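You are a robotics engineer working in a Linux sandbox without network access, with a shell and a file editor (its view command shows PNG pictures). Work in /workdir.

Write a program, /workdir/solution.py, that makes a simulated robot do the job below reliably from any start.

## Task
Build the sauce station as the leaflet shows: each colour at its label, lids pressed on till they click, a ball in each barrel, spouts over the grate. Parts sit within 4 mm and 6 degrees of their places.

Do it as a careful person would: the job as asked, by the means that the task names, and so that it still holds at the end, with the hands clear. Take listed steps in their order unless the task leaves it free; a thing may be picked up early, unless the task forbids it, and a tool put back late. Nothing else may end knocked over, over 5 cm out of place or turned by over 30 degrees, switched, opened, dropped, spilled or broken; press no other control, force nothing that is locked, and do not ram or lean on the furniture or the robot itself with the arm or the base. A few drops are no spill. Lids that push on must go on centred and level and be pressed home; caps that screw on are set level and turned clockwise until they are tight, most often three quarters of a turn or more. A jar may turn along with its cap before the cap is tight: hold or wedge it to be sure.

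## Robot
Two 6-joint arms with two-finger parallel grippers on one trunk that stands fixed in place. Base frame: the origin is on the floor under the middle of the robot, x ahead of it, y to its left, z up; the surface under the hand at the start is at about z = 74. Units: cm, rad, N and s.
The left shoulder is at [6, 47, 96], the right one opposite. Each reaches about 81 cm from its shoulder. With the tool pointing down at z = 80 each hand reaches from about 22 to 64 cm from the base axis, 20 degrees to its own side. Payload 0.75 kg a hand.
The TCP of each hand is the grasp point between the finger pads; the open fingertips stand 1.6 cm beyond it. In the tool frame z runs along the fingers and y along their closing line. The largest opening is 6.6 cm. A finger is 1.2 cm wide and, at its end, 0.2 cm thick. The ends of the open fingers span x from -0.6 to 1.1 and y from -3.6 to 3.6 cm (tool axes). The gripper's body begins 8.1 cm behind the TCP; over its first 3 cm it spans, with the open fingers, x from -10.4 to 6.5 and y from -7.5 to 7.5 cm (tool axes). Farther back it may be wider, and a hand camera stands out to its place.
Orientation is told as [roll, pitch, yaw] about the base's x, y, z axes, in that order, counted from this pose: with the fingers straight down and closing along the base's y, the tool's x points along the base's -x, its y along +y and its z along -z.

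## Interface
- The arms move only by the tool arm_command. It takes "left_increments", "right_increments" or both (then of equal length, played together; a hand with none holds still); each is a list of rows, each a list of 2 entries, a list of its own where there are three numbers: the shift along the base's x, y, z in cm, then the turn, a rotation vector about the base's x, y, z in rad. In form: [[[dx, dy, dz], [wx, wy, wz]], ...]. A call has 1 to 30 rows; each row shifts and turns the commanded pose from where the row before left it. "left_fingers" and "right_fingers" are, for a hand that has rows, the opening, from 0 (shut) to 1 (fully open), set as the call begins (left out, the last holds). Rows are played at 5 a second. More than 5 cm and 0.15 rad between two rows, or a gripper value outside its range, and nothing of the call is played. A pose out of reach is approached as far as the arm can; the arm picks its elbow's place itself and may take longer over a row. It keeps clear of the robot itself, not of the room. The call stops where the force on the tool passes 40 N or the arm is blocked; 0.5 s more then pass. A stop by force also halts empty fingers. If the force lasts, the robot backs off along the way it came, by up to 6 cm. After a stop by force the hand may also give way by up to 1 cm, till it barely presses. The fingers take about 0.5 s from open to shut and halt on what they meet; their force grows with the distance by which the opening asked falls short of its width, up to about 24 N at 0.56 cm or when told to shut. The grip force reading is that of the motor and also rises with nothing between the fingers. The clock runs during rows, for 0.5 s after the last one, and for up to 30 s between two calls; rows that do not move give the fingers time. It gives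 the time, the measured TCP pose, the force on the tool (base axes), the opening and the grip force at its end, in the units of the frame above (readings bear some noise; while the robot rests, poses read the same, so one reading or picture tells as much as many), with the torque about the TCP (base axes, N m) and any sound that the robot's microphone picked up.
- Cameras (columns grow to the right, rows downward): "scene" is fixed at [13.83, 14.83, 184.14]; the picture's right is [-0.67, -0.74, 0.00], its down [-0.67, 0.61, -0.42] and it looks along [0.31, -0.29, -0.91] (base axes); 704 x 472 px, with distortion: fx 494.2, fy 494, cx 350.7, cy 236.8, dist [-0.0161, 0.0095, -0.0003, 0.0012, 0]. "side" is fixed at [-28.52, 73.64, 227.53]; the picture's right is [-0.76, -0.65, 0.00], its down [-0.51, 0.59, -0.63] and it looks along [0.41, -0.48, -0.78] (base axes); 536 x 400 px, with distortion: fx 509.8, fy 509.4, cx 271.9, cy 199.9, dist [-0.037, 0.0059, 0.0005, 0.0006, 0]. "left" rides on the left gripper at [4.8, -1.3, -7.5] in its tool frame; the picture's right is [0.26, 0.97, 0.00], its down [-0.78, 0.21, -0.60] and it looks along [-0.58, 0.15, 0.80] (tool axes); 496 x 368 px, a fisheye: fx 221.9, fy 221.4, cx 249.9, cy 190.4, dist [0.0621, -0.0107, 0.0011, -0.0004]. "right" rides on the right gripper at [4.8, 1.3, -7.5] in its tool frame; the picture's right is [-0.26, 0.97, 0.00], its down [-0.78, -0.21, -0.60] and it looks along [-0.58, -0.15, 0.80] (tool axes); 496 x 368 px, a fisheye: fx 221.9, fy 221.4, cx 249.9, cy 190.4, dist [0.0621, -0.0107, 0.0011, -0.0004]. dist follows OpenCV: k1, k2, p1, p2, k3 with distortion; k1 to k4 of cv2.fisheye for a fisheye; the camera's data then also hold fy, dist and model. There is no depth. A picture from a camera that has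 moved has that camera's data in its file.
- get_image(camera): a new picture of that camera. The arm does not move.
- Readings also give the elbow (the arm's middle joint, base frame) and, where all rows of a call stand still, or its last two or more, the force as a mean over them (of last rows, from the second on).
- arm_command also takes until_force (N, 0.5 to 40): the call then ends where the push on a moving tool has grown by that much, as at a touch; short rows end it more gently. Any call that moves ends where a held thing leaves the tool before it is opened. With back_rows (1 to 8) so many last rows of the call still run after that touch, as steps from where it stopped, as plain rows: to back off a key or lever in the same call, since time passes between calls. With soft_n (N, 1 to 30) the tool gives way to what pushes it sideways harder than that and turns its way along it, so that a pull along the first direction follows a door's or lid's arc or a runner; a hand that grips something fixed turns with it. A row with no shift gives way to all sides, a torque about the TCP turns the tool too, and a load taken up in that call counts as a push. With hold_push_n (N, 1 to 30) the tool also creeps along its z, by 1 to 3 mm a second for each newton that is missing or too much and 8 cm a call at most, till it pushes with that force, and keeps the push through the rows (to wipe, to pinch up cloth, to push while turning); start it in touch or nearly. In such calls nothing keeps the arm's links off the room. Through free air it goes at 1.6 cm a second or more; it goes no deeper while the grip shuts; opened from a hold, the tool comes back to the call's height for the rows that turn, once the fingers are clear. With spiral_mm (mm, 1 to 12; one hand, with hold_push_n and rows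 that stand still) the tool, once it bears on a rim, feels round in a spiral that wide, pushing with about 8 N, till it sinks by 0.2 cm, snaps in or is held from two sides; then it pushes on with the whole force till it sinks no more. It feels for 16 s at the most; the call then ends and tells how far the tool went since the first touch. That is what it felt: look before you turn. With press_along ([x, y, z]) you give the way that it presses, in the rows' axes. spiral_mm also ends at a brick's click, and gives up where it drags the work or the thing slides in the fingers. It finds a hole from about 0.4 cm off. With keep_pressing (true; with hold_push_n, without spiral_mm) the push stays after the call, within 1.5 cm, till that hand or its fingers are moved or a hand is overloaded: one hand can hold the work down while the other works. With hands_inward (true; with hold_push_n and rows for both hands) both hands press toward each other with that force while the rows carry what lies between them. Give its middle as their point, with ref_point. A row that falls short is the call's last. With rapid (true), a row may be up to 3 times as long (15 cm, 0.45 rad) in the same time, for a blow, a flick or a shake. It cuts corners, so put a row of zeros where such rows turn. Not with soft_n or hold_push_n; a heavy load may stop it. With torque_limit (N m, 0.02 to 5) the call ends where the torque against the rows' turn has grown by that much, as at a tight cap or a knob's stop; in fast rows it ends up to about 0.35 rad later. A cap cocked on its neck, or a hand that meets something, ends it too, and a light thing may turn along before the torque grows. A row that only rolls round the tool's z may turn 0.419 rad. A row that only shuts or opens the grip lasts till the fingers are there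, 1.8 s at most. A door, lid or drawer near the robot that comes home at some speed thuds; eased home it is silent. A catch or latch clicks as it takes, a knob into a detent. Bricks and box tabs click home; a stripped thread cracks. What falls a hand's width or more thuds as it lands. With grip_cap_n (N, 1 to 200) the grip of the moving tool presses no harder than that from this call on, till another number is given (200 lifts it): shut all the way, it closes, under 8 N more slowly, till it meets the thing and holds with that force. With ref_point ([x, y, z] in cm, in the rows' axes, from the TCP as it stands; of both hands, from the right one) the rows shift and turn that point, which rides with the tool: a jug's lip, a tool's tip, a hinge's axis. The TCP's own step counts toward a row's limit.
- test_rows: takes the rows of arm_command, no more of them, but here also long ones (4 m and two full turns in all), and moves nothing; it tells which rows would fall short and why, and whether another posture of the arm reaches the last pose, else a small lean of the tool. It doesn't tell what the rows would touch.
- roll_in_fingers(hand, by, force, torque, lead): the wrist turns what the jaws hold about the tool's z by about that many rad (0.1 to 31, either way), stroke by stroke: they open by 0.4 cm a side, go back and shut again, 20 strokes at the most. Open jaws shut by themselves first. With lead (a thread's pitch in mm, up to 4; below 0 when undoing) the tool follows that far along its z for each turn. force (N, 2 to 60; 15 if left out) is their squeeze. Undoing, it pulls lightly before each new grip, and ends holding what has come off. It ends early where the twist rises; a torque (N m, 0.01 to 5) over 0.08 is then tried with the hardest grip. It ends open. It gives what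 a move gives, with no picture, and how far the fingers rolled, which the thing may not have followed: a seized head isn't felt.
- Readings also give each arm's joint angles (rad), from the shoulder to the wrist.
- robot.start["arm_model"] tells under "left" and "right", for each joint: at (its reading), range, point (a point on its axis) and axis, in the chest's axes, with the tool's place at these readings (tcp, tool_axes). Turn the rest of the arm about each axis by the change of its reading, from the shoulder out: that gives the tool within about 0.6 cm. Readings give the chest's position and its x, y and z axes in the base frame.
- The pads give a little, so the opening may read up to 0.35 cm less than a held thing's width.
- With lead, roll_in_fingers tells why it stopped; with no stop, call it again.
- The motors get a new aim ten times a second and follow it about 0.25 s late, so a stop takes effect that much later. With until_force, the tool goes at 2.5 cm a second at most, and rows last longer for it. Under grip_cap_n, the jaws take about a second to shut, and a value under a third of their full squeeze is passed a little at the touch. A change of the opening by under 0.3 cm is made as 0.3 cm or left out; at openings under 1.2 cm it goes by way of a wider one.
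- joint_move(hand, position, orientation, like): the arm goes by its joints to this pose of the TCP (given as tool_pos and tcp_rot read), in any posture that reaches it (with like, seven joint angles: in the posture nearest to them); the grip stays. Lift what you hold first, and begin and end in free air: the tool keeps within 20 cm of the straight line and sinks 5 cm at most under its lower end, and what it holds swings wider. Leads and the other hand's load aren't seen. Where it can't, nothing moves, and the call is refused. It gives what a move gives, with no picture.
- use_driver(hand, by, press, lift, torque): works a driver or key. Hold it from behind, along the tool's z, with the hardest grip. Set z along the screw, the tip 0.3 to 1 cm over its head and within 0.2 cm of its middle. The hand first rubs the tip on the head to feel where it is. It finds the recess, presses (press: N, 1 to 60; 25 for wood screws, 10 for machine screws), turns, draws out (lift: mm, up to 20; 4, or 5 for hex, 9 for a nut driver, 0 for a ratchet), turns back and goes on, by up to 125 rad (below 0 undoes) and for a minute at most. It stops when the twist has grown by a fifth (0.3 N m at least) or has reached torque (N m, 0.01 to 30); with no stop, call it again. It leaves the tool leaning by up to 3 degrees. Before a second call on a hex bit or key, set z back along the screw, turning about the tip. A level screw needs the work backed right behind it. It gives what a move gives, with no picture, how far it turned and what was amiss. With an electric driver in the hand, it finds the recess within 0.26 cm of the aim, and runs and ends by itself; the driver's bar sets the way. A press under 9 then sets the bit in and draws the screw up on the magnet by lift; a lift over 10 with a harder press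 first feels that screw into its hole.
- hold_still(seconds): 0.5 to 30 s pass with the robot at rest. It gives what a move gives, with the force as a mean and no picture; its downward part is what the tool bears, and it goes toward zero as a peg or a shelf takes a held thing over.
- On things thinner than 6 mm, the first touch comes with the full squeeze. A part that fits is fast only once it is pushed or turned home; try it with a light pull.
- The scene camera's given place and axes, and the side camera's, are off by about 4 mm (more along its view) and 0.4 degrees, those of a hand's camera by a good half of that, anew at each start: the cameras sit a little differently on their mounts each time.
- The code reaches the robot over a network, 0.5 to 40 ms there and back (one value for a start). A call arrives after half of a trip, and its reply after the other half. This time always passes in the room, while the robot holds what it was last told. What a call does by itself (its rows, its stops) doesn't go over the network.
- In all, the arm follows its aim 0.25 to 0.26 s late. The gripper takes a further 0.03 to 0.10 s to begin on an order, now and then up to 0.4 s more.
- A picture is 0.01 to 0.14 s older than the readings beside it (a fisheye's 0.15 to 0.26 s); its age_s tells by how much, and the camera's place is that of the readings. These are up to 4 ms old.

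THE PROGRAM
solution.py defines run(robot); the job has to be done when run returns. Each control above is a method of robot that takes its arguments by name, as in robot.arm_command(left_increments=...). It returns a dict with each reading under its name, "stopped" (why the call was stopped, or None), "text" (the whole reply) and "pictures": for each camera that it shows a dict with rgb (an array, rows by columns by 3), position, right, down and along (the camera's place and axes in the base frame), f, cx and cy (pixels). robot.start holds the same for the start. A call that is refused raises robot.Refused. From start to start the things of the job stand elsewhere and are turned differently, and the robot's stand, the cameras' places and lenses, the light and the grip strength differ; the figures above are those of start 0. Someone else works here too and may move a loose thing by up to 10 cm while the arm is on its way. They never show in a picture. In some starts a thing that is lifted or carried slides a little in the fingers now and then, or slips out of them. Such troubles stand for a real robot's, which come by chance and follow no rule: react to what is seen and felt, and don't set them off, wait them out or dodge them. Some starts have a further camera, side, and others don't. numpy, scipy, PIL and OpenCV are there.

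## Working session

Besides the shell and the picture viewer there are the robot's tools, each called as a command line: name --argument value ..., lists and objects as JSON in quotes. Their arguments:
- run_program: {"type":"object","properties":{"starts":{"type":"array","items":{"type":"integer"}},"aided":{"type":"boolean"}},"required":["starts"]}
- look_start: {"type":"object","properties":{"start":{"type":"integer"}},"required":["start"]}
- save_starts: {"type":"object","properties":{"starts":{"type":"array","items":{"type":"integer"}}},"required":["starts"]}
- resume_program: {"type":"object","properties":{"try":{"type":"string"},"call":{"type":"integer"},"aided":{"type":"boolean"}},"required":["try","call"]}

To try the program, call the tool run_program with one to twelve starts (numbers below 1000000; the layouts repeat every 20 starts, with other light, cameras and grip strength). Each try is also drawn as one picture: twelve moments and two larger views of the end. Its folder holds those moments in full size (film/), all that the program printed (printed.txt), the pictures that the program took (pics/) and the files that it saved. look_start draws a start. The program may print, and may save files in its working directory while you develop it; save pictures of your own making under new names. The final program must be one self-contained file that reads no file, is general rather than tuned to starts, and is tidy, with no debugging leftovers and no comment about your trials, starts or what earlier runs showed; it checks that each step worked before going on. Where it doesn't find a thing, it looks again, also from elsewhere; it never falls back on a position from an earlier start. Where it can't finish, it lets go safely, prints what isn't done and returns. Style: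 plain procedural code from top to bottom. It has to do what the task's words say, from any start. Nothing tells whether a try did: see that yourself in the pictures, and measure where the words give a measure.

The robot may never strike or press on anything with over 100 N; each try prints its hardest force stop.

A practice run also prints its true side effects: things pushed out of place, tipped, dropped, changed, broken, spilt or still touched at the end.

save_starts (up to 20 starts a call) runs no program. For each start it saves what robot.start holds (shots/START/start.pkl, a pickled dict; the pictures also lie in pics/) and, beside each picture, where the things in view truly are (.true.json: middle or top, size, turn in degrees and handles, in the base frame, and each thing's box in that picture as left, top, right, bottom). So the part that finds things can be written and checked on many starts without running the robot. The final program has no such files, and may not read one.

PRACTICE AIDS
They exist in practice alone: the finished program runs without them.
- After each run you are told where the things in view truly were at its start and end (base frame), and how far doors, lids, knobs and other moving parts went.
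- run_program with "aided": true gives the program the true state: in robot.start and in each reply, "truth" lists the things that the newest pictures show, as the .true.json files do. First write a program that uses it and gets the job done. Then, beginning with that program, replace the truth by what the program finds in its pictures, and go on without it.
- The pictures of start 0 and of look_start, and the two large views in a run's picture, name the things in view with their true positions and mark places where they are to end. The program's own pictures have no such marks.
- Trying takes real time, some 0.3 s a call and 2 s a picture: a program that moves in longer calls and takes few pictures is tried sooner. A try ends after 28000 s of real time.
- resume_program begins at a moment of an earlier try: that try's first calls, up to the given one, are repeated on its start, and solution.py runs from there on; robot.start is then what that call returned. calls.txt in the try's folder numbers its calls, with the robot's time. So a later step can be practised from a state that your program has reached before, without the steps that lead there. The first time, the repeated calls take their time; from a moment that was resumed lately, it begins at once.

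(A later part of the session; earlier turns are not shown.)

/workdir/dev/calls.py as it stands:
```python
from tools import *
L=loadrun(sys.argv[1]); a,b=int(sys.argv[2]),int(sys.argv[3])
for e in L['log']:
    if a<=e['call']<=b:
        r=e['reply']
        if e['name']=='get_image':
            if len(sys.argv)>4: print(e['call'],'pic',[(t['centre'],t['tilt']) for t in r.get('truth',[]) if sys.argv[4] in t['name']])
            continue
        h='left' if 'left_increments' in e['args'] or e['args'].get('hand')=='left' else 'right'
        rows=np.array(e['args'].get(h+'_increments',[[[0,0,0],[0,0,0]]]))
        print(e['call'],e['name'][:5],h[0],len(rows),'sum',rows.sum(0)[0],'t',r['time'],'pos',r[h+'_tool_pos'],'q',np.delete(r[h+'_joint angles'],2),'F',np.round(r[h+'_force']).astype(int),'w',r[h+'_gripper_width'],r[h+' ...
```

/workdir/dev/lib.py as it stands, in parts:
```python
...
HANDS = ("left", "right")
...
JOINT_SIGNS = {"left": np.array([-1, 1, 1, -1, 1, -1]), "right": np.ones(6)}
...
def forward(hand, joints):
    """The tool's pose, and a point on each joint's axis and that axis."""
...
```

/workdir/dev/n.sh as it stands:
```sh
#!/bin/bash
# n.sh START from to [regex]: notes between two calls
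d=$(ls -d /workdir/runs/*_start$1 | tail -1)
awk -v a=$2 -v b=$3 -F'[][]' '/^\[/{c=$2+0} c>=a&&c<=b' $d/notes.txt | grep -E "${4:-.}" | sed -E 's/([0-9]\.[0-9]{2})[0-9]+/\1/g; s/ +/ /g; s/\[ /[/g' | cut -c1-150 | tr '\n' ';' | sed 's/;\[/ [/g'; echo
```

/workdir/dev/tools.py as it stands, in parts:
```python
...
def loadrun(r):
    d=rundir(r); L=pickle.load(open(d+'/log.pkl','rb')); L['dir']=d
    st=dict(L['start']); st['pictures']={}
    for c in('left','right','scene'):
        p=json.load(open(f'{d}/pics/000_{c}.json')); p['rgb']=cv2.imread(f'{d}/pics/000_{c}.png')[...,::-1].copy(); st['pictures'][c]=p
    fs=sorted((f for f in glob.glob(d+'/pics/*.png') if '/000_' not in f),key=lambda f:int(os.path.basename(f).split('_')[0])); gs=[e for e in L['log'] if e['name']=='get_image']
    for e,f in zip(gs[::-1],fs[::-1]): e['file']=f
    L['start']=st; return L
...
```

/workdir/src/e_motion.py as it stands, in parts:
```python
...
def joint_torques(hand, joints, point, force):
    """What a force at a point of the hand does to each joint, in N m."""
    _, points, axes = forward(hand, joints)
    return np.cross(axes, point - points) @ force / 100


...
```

```bash
cd /workdir && dev/n.sh 67 277 330; ./py dev/calls.py 67 278 292 'red sauce jar'; dev/n.sh 60 140 175;  ./py dev/calls.py 60 140 163 'red sauce jar'
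```

```text
[277] placed grate [0.74, 0.84] [0.07 -0.15 0.14] 0.79 -179.96 [277] slots 0.53 [277] slots 17.61 [277] plan jar 1 3.76 35. [279] before jar 1 0.58 [281] before jar 1 0.54 [286] at grip [-2.23 0.71 -2.26] [287] STOPPED stopped in row 1 (left hand): the force on the tool passed its limit at 40 N (the readings are from after the stop); the commanded pose  [288] MISHAP jar 1 stopped in row 1 (left hand): the force on the tool passed its limit at 40 N (the readings are from after the stop); the commanded  [290] plan jar 1 3.74 35. [292] missing jar 1 -0. [292] missing jar 2 -0.01 [292] search jar 1 left camera [0.74 0.73 0.68 0.38] [51.2 18.68 74.42] [292] search jar 2 left camera [0.68 0.35 0.33 0.31] [56.82 25.86 74.41] [292] before jar 1 0.73 [292] MISHAP jar 1 the jar is not where it was [294] plan jar 1 3.68 35. [297] before jar 1 0.65 [299] missing jar 1 0.41 [299] search jar 1 left camera [0.53 0.22 0.19 0.18] [51.44 18.64 74.38] [299] before jar 1 0.54 [303] at grip [-0.11 0.02 -0.04] [304] grip jar 5.26 [306] lifted jar 1 0.61 5.26 [306] place jar 1 2 0.3 [313] align [0.21 0.11 1.68] [0.3 0.6 0.05] [0.6, 0.44] [None, 0.7] [318] align [-0.11 -0.01 -0.01] [-0.04 0.02 0.73] [0.61, 0.58] [None, 0.7] [323] align [0.03 -0.03 0.07] [0.09 0.2 0.1 ] [0.63, 0.63] [None, 0.69] [325] lowered 1.2 [-0.27 -0.19 -0.25] 3.04 0.66 [327] lowered 5.36 [-0.07 -0.29 0.61] 1.33 0.71 [327] MISHAP jar 1 the jar does not go in [328] place jar 1 2 0.46;
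278 arm_c l 17 sum [18.54  9.1  -0.59] t 523.8 pos [53.6, 26.02, 88.53] q [ 0.28  0.45  1.63  0.55  0.76 -1.34] F [-9  1  0] w 6.6 0.0  
279 pic [([53.8, 26.2, 79.4], 0)]
280 arm_c l 4 sum [-0.47  0.11 -3.36] t 525.7 pos [53.44, 26.01, 85.48] q [ 0.27  0.5   1.67  0.62  0.69 -1.42] F [ 2 -1  2] w 6.6 0.1  
281 pic [([53.8, 26.2, 79.4], 0)]
282 arm_c l 4 sum [ 0.47 -0.36  2.46] t 527.5 pos [53.44, 25.9, 85.73] q [ 0.27  0.49  1.67  0.63  0.69 -1.44] F [ 2 -1 -5] w 6.6 0.1  
283 arm_c l 6 sum [-0.72  0.23 -5.97] t 529.2 pos [54.18, 25.34, 85.43] q [ 0.27  0.51  1.68  0.73  0.64 -1.5 ] F [-3  3 28] w 6.6 0.1  
284 arm_c l 8 sum [-0.55 -0.16 -0.49] t 531.3 pos [53.86, 25.05, 85.33] q [ 0.28  0.51  1.68  0.74  0.64 -1.51] F [-4  2 29] w 6.6 0.1  
285 arm_c l 8 sum [0.56 0.   0.46] t 533.5 pos [53.99, 25.12, 85.36] q [ 0.27  0.51  1.68  0.73  0.65 -1.52] F [-10   3  26] w 6.6 0.7  
286 arm_c l 8 sum [-0.5   0.22 -0.83] t 535.6 pos [54.0, 25.2, 85.32] q [ 0.27  0.51  1.68  0.73  0.64 -1.5 ] F [-2  2 36] w 6.6 0.1  
287 arm_c l 6 sum [0 0 0] t 536.6 pos [53.63, 24.72, 85.44] q [ 0.28  0.51  1.68  0.73  0.66 -1.53] F [-3  1  4] w 0.0 0.1 stopped in row 1 (left hand): the force on the tool passed i 
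288 joint l 1 sum [0 0 0] t 537.4 pos [53.19, 24.97, 85.44] q [ 0.27  0.5   1.7   0.76  0.65 -1.57] F [ 7 -4  3] w 0.0 0.1  
289 arm_c l 3 sum [0 0 0] t 538.7 pos [53.17, 25.42, 85.34] q [ 0.27  0.5   1.71  0.75  0.66 -1.57] F [-1  0  0] w 0.99 0.0  
290 arm_c l 6 sum [-0.5  -0.08  4.04] t 540.4 pos [52.51, 25.54, 88.23] q [ 0.26  0.43  1.71  0.71  0.72 -1.54] F [ 7 -2 -4] w 0.99 0.0  
291 arm_c l 5 sum [ 0.13  0.73 -1.39] t 542.5 pos [52.81, 26.35, 88.39] q [ 0.25  0.44  1.67  0.64  0.78 -1.45] F [-8  2  0] w 6.6 0.0  
292 pic [([56.8, 26.0, 79.4], 0)]
[140] placed grate [0.83, 0.79] [-0.03 -0.14 0.17] 0.73 -179.91 [140] slots 0.54 [140] slots 16.63 [140] plan jar 1 5.86 50. [143] missing jar 1 -0.02 [143] search jar 1 left camera [0.88 0.41 0.24 0.22] [57.54 21.98 74.41] [143] before jar 1 0.89 [143] MISHAP jar 1 the jar is not where it was [145] plan jar 1 4.33 50. [147] before jar 1 0.81 [149] before jar 1 0.81 [151] at grip [0.07 0.05 0. ] [152] grip jar 5.26 [154] lifted jar 1 0.76 5.26 [154] place jar 1 2 0.51 [158] STOPPED stopped in row 7 (left hand): the held thing left the tool; the commanded pose is now the measured one [159] MISHAP jar 1 stopped in row 7 (left hand): the held thing left the tool; the commanded pose is now the measured one [163] missing jar 1 0.03 [163] search jar 1 left camera [0.73 0.73 0.34 0.31] [59.89 21.38 74.39] [163] plan jar 1 5.25 50. [165] before jar 1 0.83 [167] before jar 1 0.82 [171] at grip [-0.08 -0.06 -0.05] [172] grip jar 5.29 [174] lifted jar 1 0.82 5.29 [174] place jar 1 2 0.48;
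140 pic [([60.1, 21.1, 79.4], 0)]
141 arm_c l 30 sum [20.75  8.05  4.8 ] t 304.4 pos [57.14, 21.54, 90.7] q [ 0.57  0.47  1.59 -0.65  0.53  0.85] F [-8  5  2] w 6.59 0.0  
142 arm_c l 17 sum [ 2.71  0.15 -1.57] t 308.3 pos [60.32, 21.56, 89.69] q [ 0.56  0.55  1.57 -1.07  0.45  1.41] F [ 1 -1  3] w 6.59 0.1  
143 pic [([57.3, 22.2, 79.4], 0)]
144 arm_c l 3 sum [0 0 0] t 310.4 pos [60.32, 21.59, 89.57] q [ 0.56  0.55  1.57 -1.07  0.45  1.41] F [0 0 3] w 6.59 0.2  
145 arm_c l 6 sum [ 0.21 -0.13  5.76] t 312.1 pos [60.25, 21.59, 92.41] q [ 0.56  0.51  1.55 -0.95  0.49  1.27] F [ 1  0 -5] w 6.59 0.1  
146 arm_c l 8 sum [-3.31  1.08 -5.75] t 314.7 pos [57.32, 22.54, 89.57] q [ 0.64  0.53  1.61 -1.1   0.67  1.64] F [2 0 2] w 6.59 0.0  
147 pic [([57.3, 22.2, 79.4], 0)]
148 arm_c l 4 sum [ 0.19  0.22 -2.87] t 316.5 pos [57.39, 22.65, 86.79] q [ 0.64  0.58  1.62 -1.17  0.65  1.74] F [-1  0  4] w 6.59 0.0  
149 pic [([57.3, 22.2, 79.4], 0)]
150 arm_c l 7 sum [ 0.04  0.06 -3.65] t 318.8 pos [57.36, 22.74, 83.24] q [ 0.64  0.66  1.63 -1.28  0.62  1.87] F [ 0 -2  4] w 6.59 0.0  
151 arm_c l 3 sum [ 0.01 -0.02 -0.1 ] t 319.9 pos [57.33, 22.78, 82.93] q [ 0.64  0.66  1.63 -1.29  0.62  1.87] F [-2  0  4] w 6.59 0.2  
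152 arm_c l 6 sum [0 0 0] t 321.8 pos [57.4, 22.79, 83.0] q [ 0.64  0.66  1.64 -1.3   0.62  1.89] F [-1  0  6] w 5.26 33.2  
153 arm_c l 9 sum [ 0.4  -0.1   8.57] t 324.1 pos [57.43, 22.89, 88.82] q [ 0.64  0.55  1.62 -1.14  0.67  1.68] F [ 0  1 -6] w 5.26 32.7  
154 pic [([57.4, 22.5, 85.3], 1)]
155 arm_c r 30 sum [  7.1  -20.38   2.94] t 331.3 pos [41.16, -25.51, 88.42] q [ 0.38  0.15  2.1   0.66  0.61 -1.4 ] F [ 8  3 -2] w 6.59 0.2  
156 arm_c r 2 sum [0 0 0] t 332.2 pos [41.14, -25.54, 88.42] q [ 0.38  0.15  2.11  0.67  0.61 -1.4 ] F [ 8  4 -2] w 6.59 0.0  
157 pic [([57.6, 22.4, 85.7], 1)]
158 arm_c l 30 sum [-11.68 -31.96  11.35] t 335.8 pos [57.65, 22.84, 97.13] q [ 0.64  0.42  1.52 -0.93  0.78  1.41] F [0 0 1] w 0.0 25.6 stopped in row 7 (left hand): the held thing left the tool;  
159 joint l 1 sum [0 0 0] t 336.6 pos [57.66, 22.84, 97.15] q [ 0.64  0.42  1.52 -0.94  0.78  1.41] F [-2  1 -1] w 0.0 26.0  
160 arm_c l 3 sum [0 0 0] t 338.1 pos [57.65, 22.84, 97.19] q [ 0.64  0.42  1.52 -0.94  0.78  1.41] F [-2  1  0] w 0.99 0.0  
161 arm_c l 6 sum [-0.06  0.08  4.39] t 339.8 pos [57.76, 22.83, 100.17] q [ 0.64  0.39  1.46 -0.87  0.83  1.32] F [ 0  0 -5] w 0.99 0.1  
162 arm_c l 24 sum [-4.63  3.66 -8.39] t 345.8 pos [52.93, 26.63, 94.16] q [0.41 0.6  1.08 0.   1.49 0.  ] F [-12   5  -2] w 6.59 0.0  
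163 pic [([59.7, 21.7, 79.4], 0)]
```

```bash
cd /workdir && cat > dev/moves.py <<'E'
from tools import *
# moves.py START...: jumps of true things between pictures (aided runs), except while near a hand
for r in sys.argv[1:]:
    L=loadrun(r); last={}; print('==',r)
    for e in L['log']:
        if e['name']!='get_image': rd=e['reply']; continue
        for t in e['reply'].get('truth',[]):
            n=t['name']; c=np.array(t['centre']); old=last.setdefault(n,[])
            if not any(k in n for k in('brown','red','yellow','station')):
                if old and min(np.linalg.norm(c-o[0]) for o in old)<.8: continue
                if len(old)>=3 and c[2]<81 and min(np.linalg.norm(c-np.array(rd[h+'_tool_pos'])) for h in HANDS)>3 and np.linalg.norm(c[:2]-last['sauce station'][-1][0][:2])>11: print(e['call'],n,c,t.get('tilt'))
                old.append((c,e['call'])); continue
            if old and np.linalg.norm(c-old[-1][0])>.8 and c[2]<79.9 and 'station' not in n or old and 'station' in n and np.linalg.norm(c-old[-1][0])>.4: print(old[-1][1],'->',e['call'],n,old[-1][0],c,t.get('tilt'),t.get('yaw'))
            old.append((c,e['call']))
E
./py dev/moves.py 67 60 78 74
cat > tmp/t1.py <<'E'
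from tools import *
for hand in HANDS:
  X=[];Y=[]
  for r in (60,67,74,78):
    L=loadrun(r)
    for e,n in zip(L['log'],L['log'][1:]):
        if e['name']!='arm_command' or hand+'_increments' not in e['args'] or e['reply']['stopped']: continue
        rd=e['reply']; q=np.array(rd[hand+'_joint angles'])[[0,1,3,4,5,6]]*JOINT_SIGNS[hand]; aim=e['state'][hand]['aim']
        T,p,a=forward(hand,q); tau=joint_torques(hand,q,T[:3,3],np.array(rd[hand+'_force']))+a@np.array(rd[hand+'_moment'])
        X.append(q-aim); Y.append(tau)
  X=np.array(X);Y=np.array(Y); ok=abs(X).max(1)<.4
  for j in range(6):
      A=np.c_[X[ok,j],np.ones(ok.sum())]; c=np.linalg.lstsq(A,Y[ok,j],rcond=None)[0]; print(hand,j,c,'res',np.std(A@c-Y[ok,j]).round(2),'range',X[ok,j].min().round(3),X[ok,j].max().round(3))
E
./py tmp/t1.py
```

```text
== 67
23 -> 37 sauce station [50.2 -3.7 77.3] [46.2 -8.9 77.3] 0 168.0
40 -> 51 sauce station [46.2 -8.9 77.3] [46.  -6.3 77.3] 0 177.0
54 -> 67 sauce station [46.  -6.3 77.3] [ 45.9 -10.8  77.3] 0 -164.0
70 -> 83 sauce station [ 45.9 -10.8  77.3] [47.6 -6.3 77.3] 0 -151.0
86 -> 97 sauce station [47.6 -6.3 77.3] [47.2 -7.1 77.3] 0 -149.0
100 -> 111 sauce station [47.2 -7.1 77.3] [45.9 -6.7 77.3] 0 -145.0
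114 -> 125 sauce station [45.9 -6.7 77.3] [44.9 -6.3 77.3] 0 -141.0
128 -> 139 sauce station [44.9 -6.3 77.3] [44.2 -6.  77.3] 0 -138.0
142 -> 153 sauce station [44.2 -6.  77.3] [43.  -5.5 77.3] 0 -133.0
156 -> 167 sauce station [43.  -5.5 77.3] [41.6 -4.7 77.3] 0 -127.0
170 -> 183 sauce station [41.6 -4.7 77.3] [46.3 -5.  77.3] 0 -109.0
186 -> 197 sauce station [46.3 -5.  77.3] [46.1 -4.4 77.3] 0 -109.0
202 -> 215 sauce station [46.1 -4.4 77.3] [42.3 -2.9 77.3] 0 -94.0
218 -> 230 sauce station [42.3 -2.9 77.3] [40.  -1.8 77.3] 0 -85.0
281 -> 292 brown sauce jar [53.8 17.5 79.4] [51.3 19.  79.4] 0 -88.0
281 -> 292 red sauce jar [53.8 26.2 79.4] [56.8 26.  79.4] 0 -90.0
== 60
23 -> 35 sauce station [50.4 -8.9 77.3] [45.2 -8.4 77.3] 0 -94.0
38 -> 50 sauce station [45.2 -8.4 77.3] [41.6 -7.8 77.3] 0 -93.0
55 -> 66 sauce station [41.6 -7.8 77.3] [40.5 -7.  77.3] 0 -89.0
99 -> 110 sauce station [40.2 -7.  77.3] [39.8 -6.8 77.3] 0 -88.0
140 -> 143 red sauce jar [60.1 21.1 79.4] [57.3 22.2 79.4] 0 -92.0
157 -> 163 red sauce jar [57.6 22.4 85.7] [59.7 21.7 79.4] 0 -94.0
== 78
23 -> 36 sauce station [45.2 -7.6 77.3] [42.7 -3.9 77.3] 0 -5.0
== 74
23 -> 38 sauce station [49.7 -3.6 77.3] [44.6 -0.2 77.3] 0 13.0
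43 -> 54 sauce station [44.6 -0.2 77.3] [44.4 -3.4 77.3] 0 2.0
59 -> 70 sauce station [44.4 -3.4 77.3] [43.4 -2.7 77.3] 0 0.0
left 0 [9.49 0.21] res 1.12 range -0.297 0.355
left 1 [44.06 -1.82] res 3.63 range -0.262 0.379
left 2 [21.6  -0.66] res 3.26 range -0.306 0.251
left 3 [1.34 0.06] res 0.38 range -0.159 0.208
left 4 [11.94 -0.39] res 1.62 range -0.194 0.308
left 5 [0.7 0. ] res 0.09 range -0.326 0.334
right 0 [65.65 -0.56] res 3.07 range -0.321 0.074
right 1 [21.48 -1.26] res 2.53 range -0.298 0.095
right 2 [55.71 -0.51] res 2.97 range -0.157 0.148
right 3 [34.4  -0.21] res 0.77 range -0.137 0.128
right 4 [14.   -0.24] res 1.9 range -0.04 0.357
right 5 [0.42 0.  ] res 0.07 range -0.252 0.152
```

```bash
cd /workdir && sed -i "s/or e\['reply'\]\['stopped'\]: continue/or e['reply']['stopped'] or len(e['args'][hand+'_increments'])==30: continue/" tmp/t1.py && ./py tmp/t1.py; ./py dev/see.py 67 3 460 279+ 281+ 292 ; ls runs/010_start67/film | head -20
```

```text
left 0 [128.53   0.12] res 0.61 range -0.019 0.09
left 1 [109.86  -3.42] res 2.88 range -0.075 0.088
left 2 [115.75  -0.61] res 2.77 range -0.086 0.029
left 3 [8.53 0.05] res 0.38 range -0.022 0.066
left 4 [25.23 -0.45] res 1.62 range -0.041 0.078
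left 5 [4.85 0.  ] res 0.07 range -0.11 0.037
right 0 [139.58   0.05] res 0.69 range -0.132 0.045
right 1 [79.73 -2.76] res 2.03 range -0.042 0.074
right 2 [183.4   -0.49] res 2.45 range -0.034 0.025
right 3 [69.3  -0.08] res 0.44 range -0.043 0.044
right 4 [111.12  -0.62] res 1.7 range -0.04 0.03
right 5 [4.05 0.01] res 0.06 range -0.044 0.021
00_0s.png
01_36s.png
02_72s.png
03_110s.png
04_157s.png
05_223s.png
06_280s.png
07_393s.png
08_545s.png
09_680s.png
10_799s.png
11_928s.png
```

View /workdir/tmp/a.png

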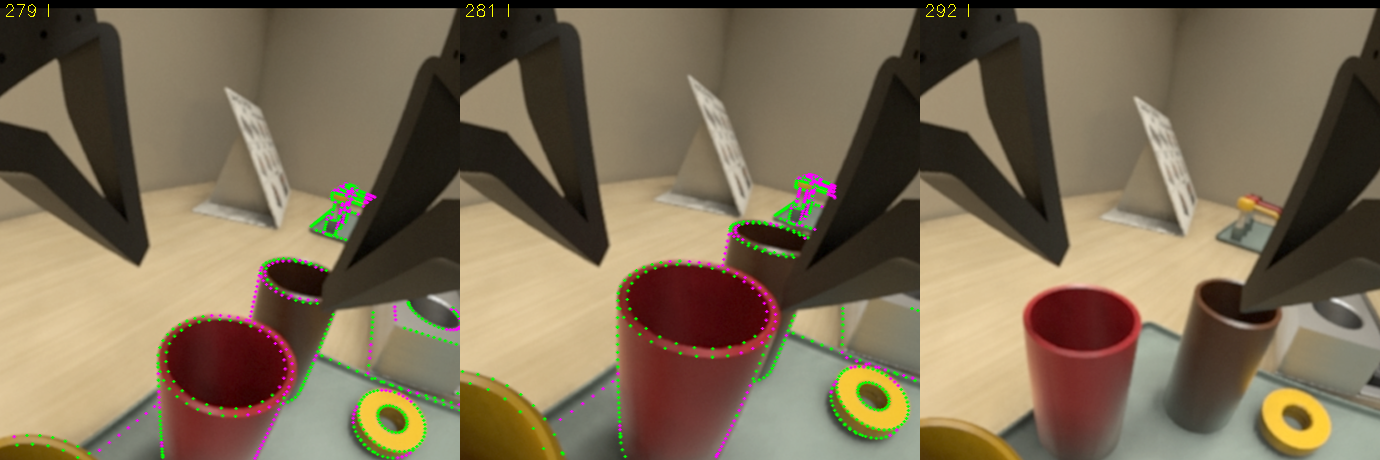

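```bash
cd /workdir && cat > tmp/t1.py <<'E'
from tools import *
L=loadrun(67)
for e in L['log']:
    c=e['call']
    if e['name']!='arm_command' or not(280<=c<=286 or 26<=c<=32 or 42<=c<=46 or 102<=c<=106 or 511<=c<=516 or 204<=c<=208): continue
    hand='left' if 'left_increments' in e['args'] else 'right'
    rd=e['reply']; q=np.array(rd[hand+'_joint angles'])[[0,1,3,4,5,6]]*JOINT_SIGNS[hand]; aim=e['state'][hand]['aim']
    T,p,a=forward(hand,q); tau=joint_torques(hand,q,T[:3,3],np.array(rd[hand+'_force']))+a@np.array(rd[hand+'_moment'])
    print(c,hand[0],'F',np.round(rd[hand+'_force']),'M',rd[hand+'_moment'],'tau',tau,'e',np.round(1e3*(q-aim)),'K',np.round(tau/(q-aim)))
E
./py tmp/t1.py
```

```text
26 r F [ 9. 18. -4.] M [-0.06, 0.07, 0.04] tau [ 2.08 -0.34 -4.65  0.69 -3.57 -0.03] e [17. 43. -3. 10. -4. -5.] K [ 120.   -8. 1502.   71.  967.    6.]
27 r F [ 9. 20. -1.] M [-0.25, 0.04, 0.1] tau [ 3.16 -2.49 -6.5   0.89 -3.93 -0.11] e [ 23.  39. -15.   9.  -2.  -5.] K [ 136.  -64.  421.  100. 2145.   20.]
28 r F [ 7. 22. -0.] M [-0.23, 0.07, 0.05] tau [ 4.59 -2.75 -6.85  1.38 -3.83 -0.05] e [ 25.  28. -15.  20.  -8. -10.] K [181. -98. 454.  69. 464.   5.]
29 r F [ 5. 22.  3.] M [-0.09, 0.09, 0.0] tau [ 5.23 -4.25 -7.55  1.67 -3.72  0.01] e [ 33.  19. -19.  18.  -7.  -1.] K [ 157. -222.  399.   90.  549.   -9.]
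30 r F [ 6. 23.  7.] M [-0.3, 0.02, 0.13] tau [ 5.32 -6.73 -9.54  1.45 -4.08 -0.15] e [ 34.   9. -19.  15. -17.  -3.] K [ 154. -778.  511.   94.  242.   55.]
31 r F [ 4. 20. 11.] M [-0.33, 0.01, 0.14] tau [ 5.19 -7.56 -8.98  1.39 -3.32 -0.16] e [ 32.  -0. -27.  16.  -6.  -6.] K [  164. 20254.   334.    87.   594.    25.]
32 r F [ 6. 23. 12.] M [-0.4, 0.03, 0.13] tau [  5.5   -8.85 -11.1    1.46  -4.15  -0.16] e [ 31. -10. -29.  19. -12.  -5.] K [177. 914. 384.  78. 353.  30.]
42 r F [0. 1. 2.] M [-0.1, 0.16, 0.05] tau [ 0.53 -1.36 -0.93  0.09 -0.16 -0.04] e [ -2.   7.  -3.   7.  10. -13.] K [-345. -188.  329.   13.  -15.    3.]
43 r F [ -9. -20.   5.] M [0.13, -0.09, -0.02] tau [-6.68 -0.24  4.44 -1.31  2.73  0.03] e [-45.   3.  14. -15.  11.  -5.] K [148. -79. 307.  86. 248.  -7.]
44 r F [ -4. -22.  11.] M [0.11, 0.13, 0.04] tau [-9.03 -4.25  1.51 -1.64  1.88  0.04] e [-56.  -1.  11. -10.  10. -11.] K [ 162. 3262.  140.  162.  182.   -3.]
45 r F [ -3. -24.  10.] M [0.05, 0.14, 0.04] tau [-10.51  -3.55   1.82  -1.99   2.02   0.02] e [-67.  -7.   6. -23.  10.  -9.] K [156. 494. 327.  85. 204.  -2.]
46 r F [ -2. -29.  14.] M [0.19, -0.04, 0.04] tau [-12.96  -6.11   0.73  -2.49   1.81   0.01] e [-98. -17.  10. -28.   7.  -6.] K [132. 351.  75.  90. 242.  -2.]
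102 r F [2. 2. 3.] M [-0.11, 0.11, 0.04] tau [ 0.1  -2.06 -1.53  0.03 -0.51 -0.04] e [ 0.  7. 10. -4. -1.  2.] K [ 213. -285. -151.   -7.  660.  -18.]
103 r F [23.  5. -2.] M [-0.11, 0.19, 0.1] tau [-7.32 -1.47 -4.48 -1.53 -3.42 -0.06] e [-45.  49.  -6. -18.   3. -10.] K [  161.   -30.   759.    84. -1350.     6.]
104 r F [18. -2. -0.] M [0.04, -0.13, 0.07] tau [-8.56 -1.81 -3.5  -1.87 -2.52 -0.09] e [-55.  34.   2. -21. -16.  -5.] K [  156.   -53. -1896.    89.   152.    18.]
105 r F [20. -6. 13.] M [0.05, -0.04, 0.1] tau [-11.62 -10.07  -7.85  -2.4   -3.31  -0.09] e [-82. -13. -23. -26. -20.  -3.] K [142. 792. 344.  91. 168.  28.]
106 r F [30. -0.  4.] M [0.05, -0.17, 0.12] tau [-13.07  -5.8   -7.76  -2.79  -4.68  -0.15] e [-119.   19.  -15.  -26.  -16.   -7.] K [ 110. -305.  508.  108.  293.   21.]
204 l F [-1. -1.  3.] M [0.17, 0.1, 0.03] tau [-0.71 -1.75 -0.97 -0.09 -0.13  0.01] e [ -1.  53. -74.   3.  65.   2.] K [906. -33.  13. -28.  -2.   3.]
205 l F [12. -7. -2.] M [0.01, -0.03, -0.07] tau [ 2.52 -0.72 -3.25  0.63 -2.19  0.07] e [ 16.  84. -64.  11.  51.  -1.] K [159.  -9.  51.  58. -43. -69.]
206 l F [ 19. -14.  -1.] M [0.02, 0.15, 0.1] tau [ 3.05 -2.47 -6.49  0.52 -3.71 -0.13] e [ 20.  70. -66.  -6.  39.   4.] K [152. -35.  98. -90. -96. -30.]
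207 l F [ 21. -14.   1.] M [0.03, 0.15, 0.13] tau [ 4.08 -4.28 -8.21  0.71 -4.16 -0.15] e [ 23.  53. -65.   1.  32.   3.] K [ 177.  -81.  126. 1089. -129.  -51.]
208 l F [ 21. -14.   6.] M [-0.02, 0.14, 0.13] tau [ 3.78 -6.76 -9.97  0.64 -4.6  -0.17] e [ 28.  36. -70.   5.  28.   4.] K [ 134. -190.  143.  118. -164.  -39.]
280 l F [ 2. -1.  2.] M [0.03, 0.17, -0.1] tau [ 0.02 -1.33 -1.45 -0.22 -0.32  0.02] e [-17.  30. -29.  66.   6. -68.] K [ -1. -44.  49.  -3. -57.  -0.]
282 l F [ 2. -1. -5.] M [0.05, -0.18, 0.1] tau [-0.12  2.09  0.64  0.16 -0.37  0.01] e [-17.  63. -15.  64.  -8. -61.] K [  7.  33. -44.   2.  43.  -0.]
283 l F [-3.  3. 28.] M [-0.41, 1.15, -0.27] tau [  0.27 -13.01  -6.64  -1.87   0.83  -0.45] e [-15. -28. -39.  41.   6. -96.] K [-18. 468. 170. -45. 143.   5.]
284 l F [-4.  2. 29.] M [-0.61, 0.95, 0.13] tau [  0.   -13.69  -6.87  -2.37   0.8   -0.74] e [-17. -36. -36.  23.  -8. -91.] K [  -0.  376.  192. -102. -106.    8.]
285 l F [-10.   3.  26.] M [-0.56, 0.87, 0.11] tau [ -0.8  -11.79  -4.16  -1.94   1.84  -0.67] e [-16. -32. -28.  28.   0. -92.] K [    49.    371.    149.    -69. 122662.      7.]
286 l F [-2.  2. 36.] M [-0.67, 1.46, -0.27] tau [  0.17 -17.09  -9.59  -2.81   0.69  -0.68] e [ -16.  -40.  -40.   24.    1. -110.] K [ -10.  423.  239. -116.  501.    6.]
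511 l F [-1.  2.  3.] M [0.2, 0.07, -0.02] tau [ 0.29 -1.85 -0.72  0.14  0.12  0.06] e [-2.  6.  9.  4.  0. -3.] K [-141. -302.  -78.   32.  407.  -21.]
512 l F [ 7. -9. 13.] M [0.2, -0.15, 0.01] tau [ 0.71 -9.57 -7.65  0.55 -3.22  0.14] e [  1.  -9.  -1.   8. -14.   5.] K [ 602. 1106. 6126.   73.  232.   30.]
513 l F [  7. -10.  17.] M [-0.01, -0.39, -0.04] tau [  0.3  -12.65  -9.74   0.61  -4.11   0.22] e [  4. -27. -10.  12. -19.  17.] K [ 72. 466. 964.  49. 221.  12.]
514 l F [-0.  5. 19.] M [-0.17, -0.61, -0.14] tau [  1.66 -13.26  -7.41   0.95  -1.99   0.35] e [  8. -47. -19.  15. -22.  25.] K [203. 284. 391.  63.  89.  14.]
515 l F [ 3.  3. 23.] M [-0.22, -0.66, -0.19] tau [  2.58 -16.46  -9.94   1.17  -3.08   0.4 ] e [ 11. -63. -32.  16. -34.  32.] K [231. 261. 313.  73.  90.  12.]
516 l F [10. -9. 33.] M [-0.1, -0.83, -0.2] tau [  2.67 -24.37 -17.04   1.43  -6.46   0.53] e [ 15. -75. -44.  16. -41.  37.] K [176. 324. 389.  89. 159.  14.]
```

```bash
cd /workdir && cat > tmp/t1.py <<'E'
from tools import *
L=loadrun(67)
Q=lambda rd,hand:np.array(rd[hand+'_joint angles'])[[0,1,3,4,5,6]]*JOINT_SIGNS[hand]
for e in L['log']:
    c=e['call']
    if e['name']!='get_image' and c<200 and (e['reply']['stopped'] or e['name']=='joint_move' or 'left_increments' in e['args']): print(c,e['name'][:5],'L' if 'left_increments' in e['args'] else '',bool(e['reply']['stopped']),e['reply']['left_tool_pos'],np.round(1e3*(Q(e['reply'],'left')-e['state']['left'].get('aim',0))))
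for hand in HANDS:
  X=[];Y=[]
  for r in (60,67,74,78):
    L=loadrun(r); prev=None
    for e in L['log']:
        if e['name']=='get_image': continue
        if e['name']!='arm_command' or hand+'_increments' not in e['args'] or e['reply']['stopped'] or len(e['args'][hand+'_increments'])>9: prev=None; continue
        rd=e['reply']; q=Q(rd,hand); aim=e['state'][hand]['aim']
        T,p,a=forward(hand,q); tau=joint_torques(hand,q,T[:3,3],np.array(rd[hand+'_force']))+a@np.array(rd[hand+'_moment'])
        if prev is not None: X.append(q-aim-prev[0]); Y.append(tau-prev[1])
        prev=(q-aim,tau)
  X=np.array(X);Y=np.array(Y)
  for j in range(6):
      big=abs(X[:,j])>.012; x,y=X[big,j],Y[big,j]; print(hand,j,big.sum(),'K med',np.median(y/x).round(0),np.percentile(y/x,[25,75]).round(0),'big',np.median((y/x)[abs(x)>.025]).round(0))
E
./py tmp/t1.py 2>&1 | grep -v Warn
```

```text
  return _methods._mean(a, axis=axis, dtype=dtype,
  ret = ret.dtype.type(ret / rcount)
1 joint  False [35.18, 3.85, 97.32] [ 0. 26.  6.  4.  0.  0.]
2 arm_c L False [36.07, 44.09, 107.02] [-225.  238. -224.    2.   33. -224.]
3 arm_c L False [30.17, 50.04, 106.01] [-2. 27. -9.  2.  6. -0.]
4 joint  False [30.16, 50.04, 106.0] [ 0. 27. -9.  2.  4. -0.]
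7 arm_c L False [37.64, 32.15, 98.07] [ 5. -4. 19. -0. -4.  3.]
9 arm_c L False [30.25, 26.77, 94.41] [ 4. 26. -1. -6.  6.  7.]
11 arm_c L False [30.66, 50.99, 105.93] [-3. 18. 15.  8. -6. -1.]
12 arm_c L False [30.66, 51.03, 105.97] [-1. 18. 15.  7. -4.  1.]
21 arm_c L False [30.42, 50.67, 105.22] [-4. -6.  4.  0. -4. -0.]
38 arm_c L False [30.7, 50.9, 105.95] [-11.  21.   8.   3.   8.  -9.]
47 arm_c  True [30.75, 51.07, 106.22] [-4. 17.  3.  1.  6. -4.]
48 joint  False [30.74, 51.07, 106.23] [-4. 17.  3.  1.  8. -4.]
52 arm_c L False [30.74, 51.08, 105.3] [-1. 10. -3.  4.  6. -2.]
68 arm_c L False [30.67, 50.95, 105.28] [-5. 36. 14.  2.  6. -2.]
84 arm_c L False [30.66, 50.97, 105.43] [-4. 32.  1.  1. -5. -2.]
98 arm_c L False [30.53, 51.02, 105.54] [-5. 30. 16.  5. -1. -6.]
107 arm_c  True [30.58, 51.04, 105.83] [-5. 26.  9.  3.  1. -6.]
108 joint  False [30.56, 51.03, 105.84] [-5. 26.  9.  3.  1. -6.]
112 arm_c L False [30.7, 50.96, 105.29] [-8. 20. -3.  8.  9. -9.]
121 arm_c  True [30.65, 50.94, 105.06] [-10.  22.   3.   8.   7. -11.]
122 joint  False [30.66, 50.94, 105.06] [-10.  22.   3.   8.   7. -11.]
126 arm_c L False [30.69, 50.83, 105.59] [-17.  37.  10.  10.  10. -17.]
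135 arm_c  True [30.78, 50.87, 105.91] [-15.  32.   4.   9.   9. -17.]
136 joint  False [30.78, 50.86, 105.92] [-15.  32.   4.   9.   9. -17.]
140 arm_c L False [30.6, 50.84, 105.65] [-14.  34.  -2.   9.   9. -17.]
149 arm_c  True [30.49, 50.85, 105.46] [-14.  34.   3.   9.   8. -17.]
150 joint  False [30.5, 50.85, 105.46] [-14.  34.   3.   9.   8. -17.]
154 arm_c L False [30.7, 50.87, 105.71] [-14.  34.  10.   9.   6. -17.]
163 arm_c  True [30.82, 50.89, 105.94] [-14.  35.   3.   7.   8. -16.]
164 joint  False [30.83, 50.88, 105.94] [-14.  35.   3.   7.   8. -16.]
168 arm_c L False [30.52, 50.79, 105.57] [-15.  35.   1.   7.   2. -17.]
184 arm_c L False [30.55, 50.73, 105.68] [-19.  34.  11.   9.  14. -17.]
left 0 8 K med 175.0 [136. 190.] big 179.0
left 1 170 K med 84.0 [ 39. 126.] big 70.0
left 2 69 K med 168.0 [ 80. 265.] big 139.0
left 3 21 K med 28.0 [ 7. 51.] big nan
left 4 53 K med 40.0 [-37. 120.] big 71.0
left 5 30 K med 2.0 [-0.  7.] big 13.0
right 0 67 K med 123.0 [ 93. 158.] big 141.0
right 1 92 K med 63.0 [ 25. 112.] big 61.0
right 2 46 K med 244.0 [124. 381.] big 292.0
right 3 30 K med 70.0 [58. 90.] big 70.0
right 4 24 K med 110.0 [ 39. 209.] big 109.0
right 5 8 K med 10.0 [ 6. 11.] big nan
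```

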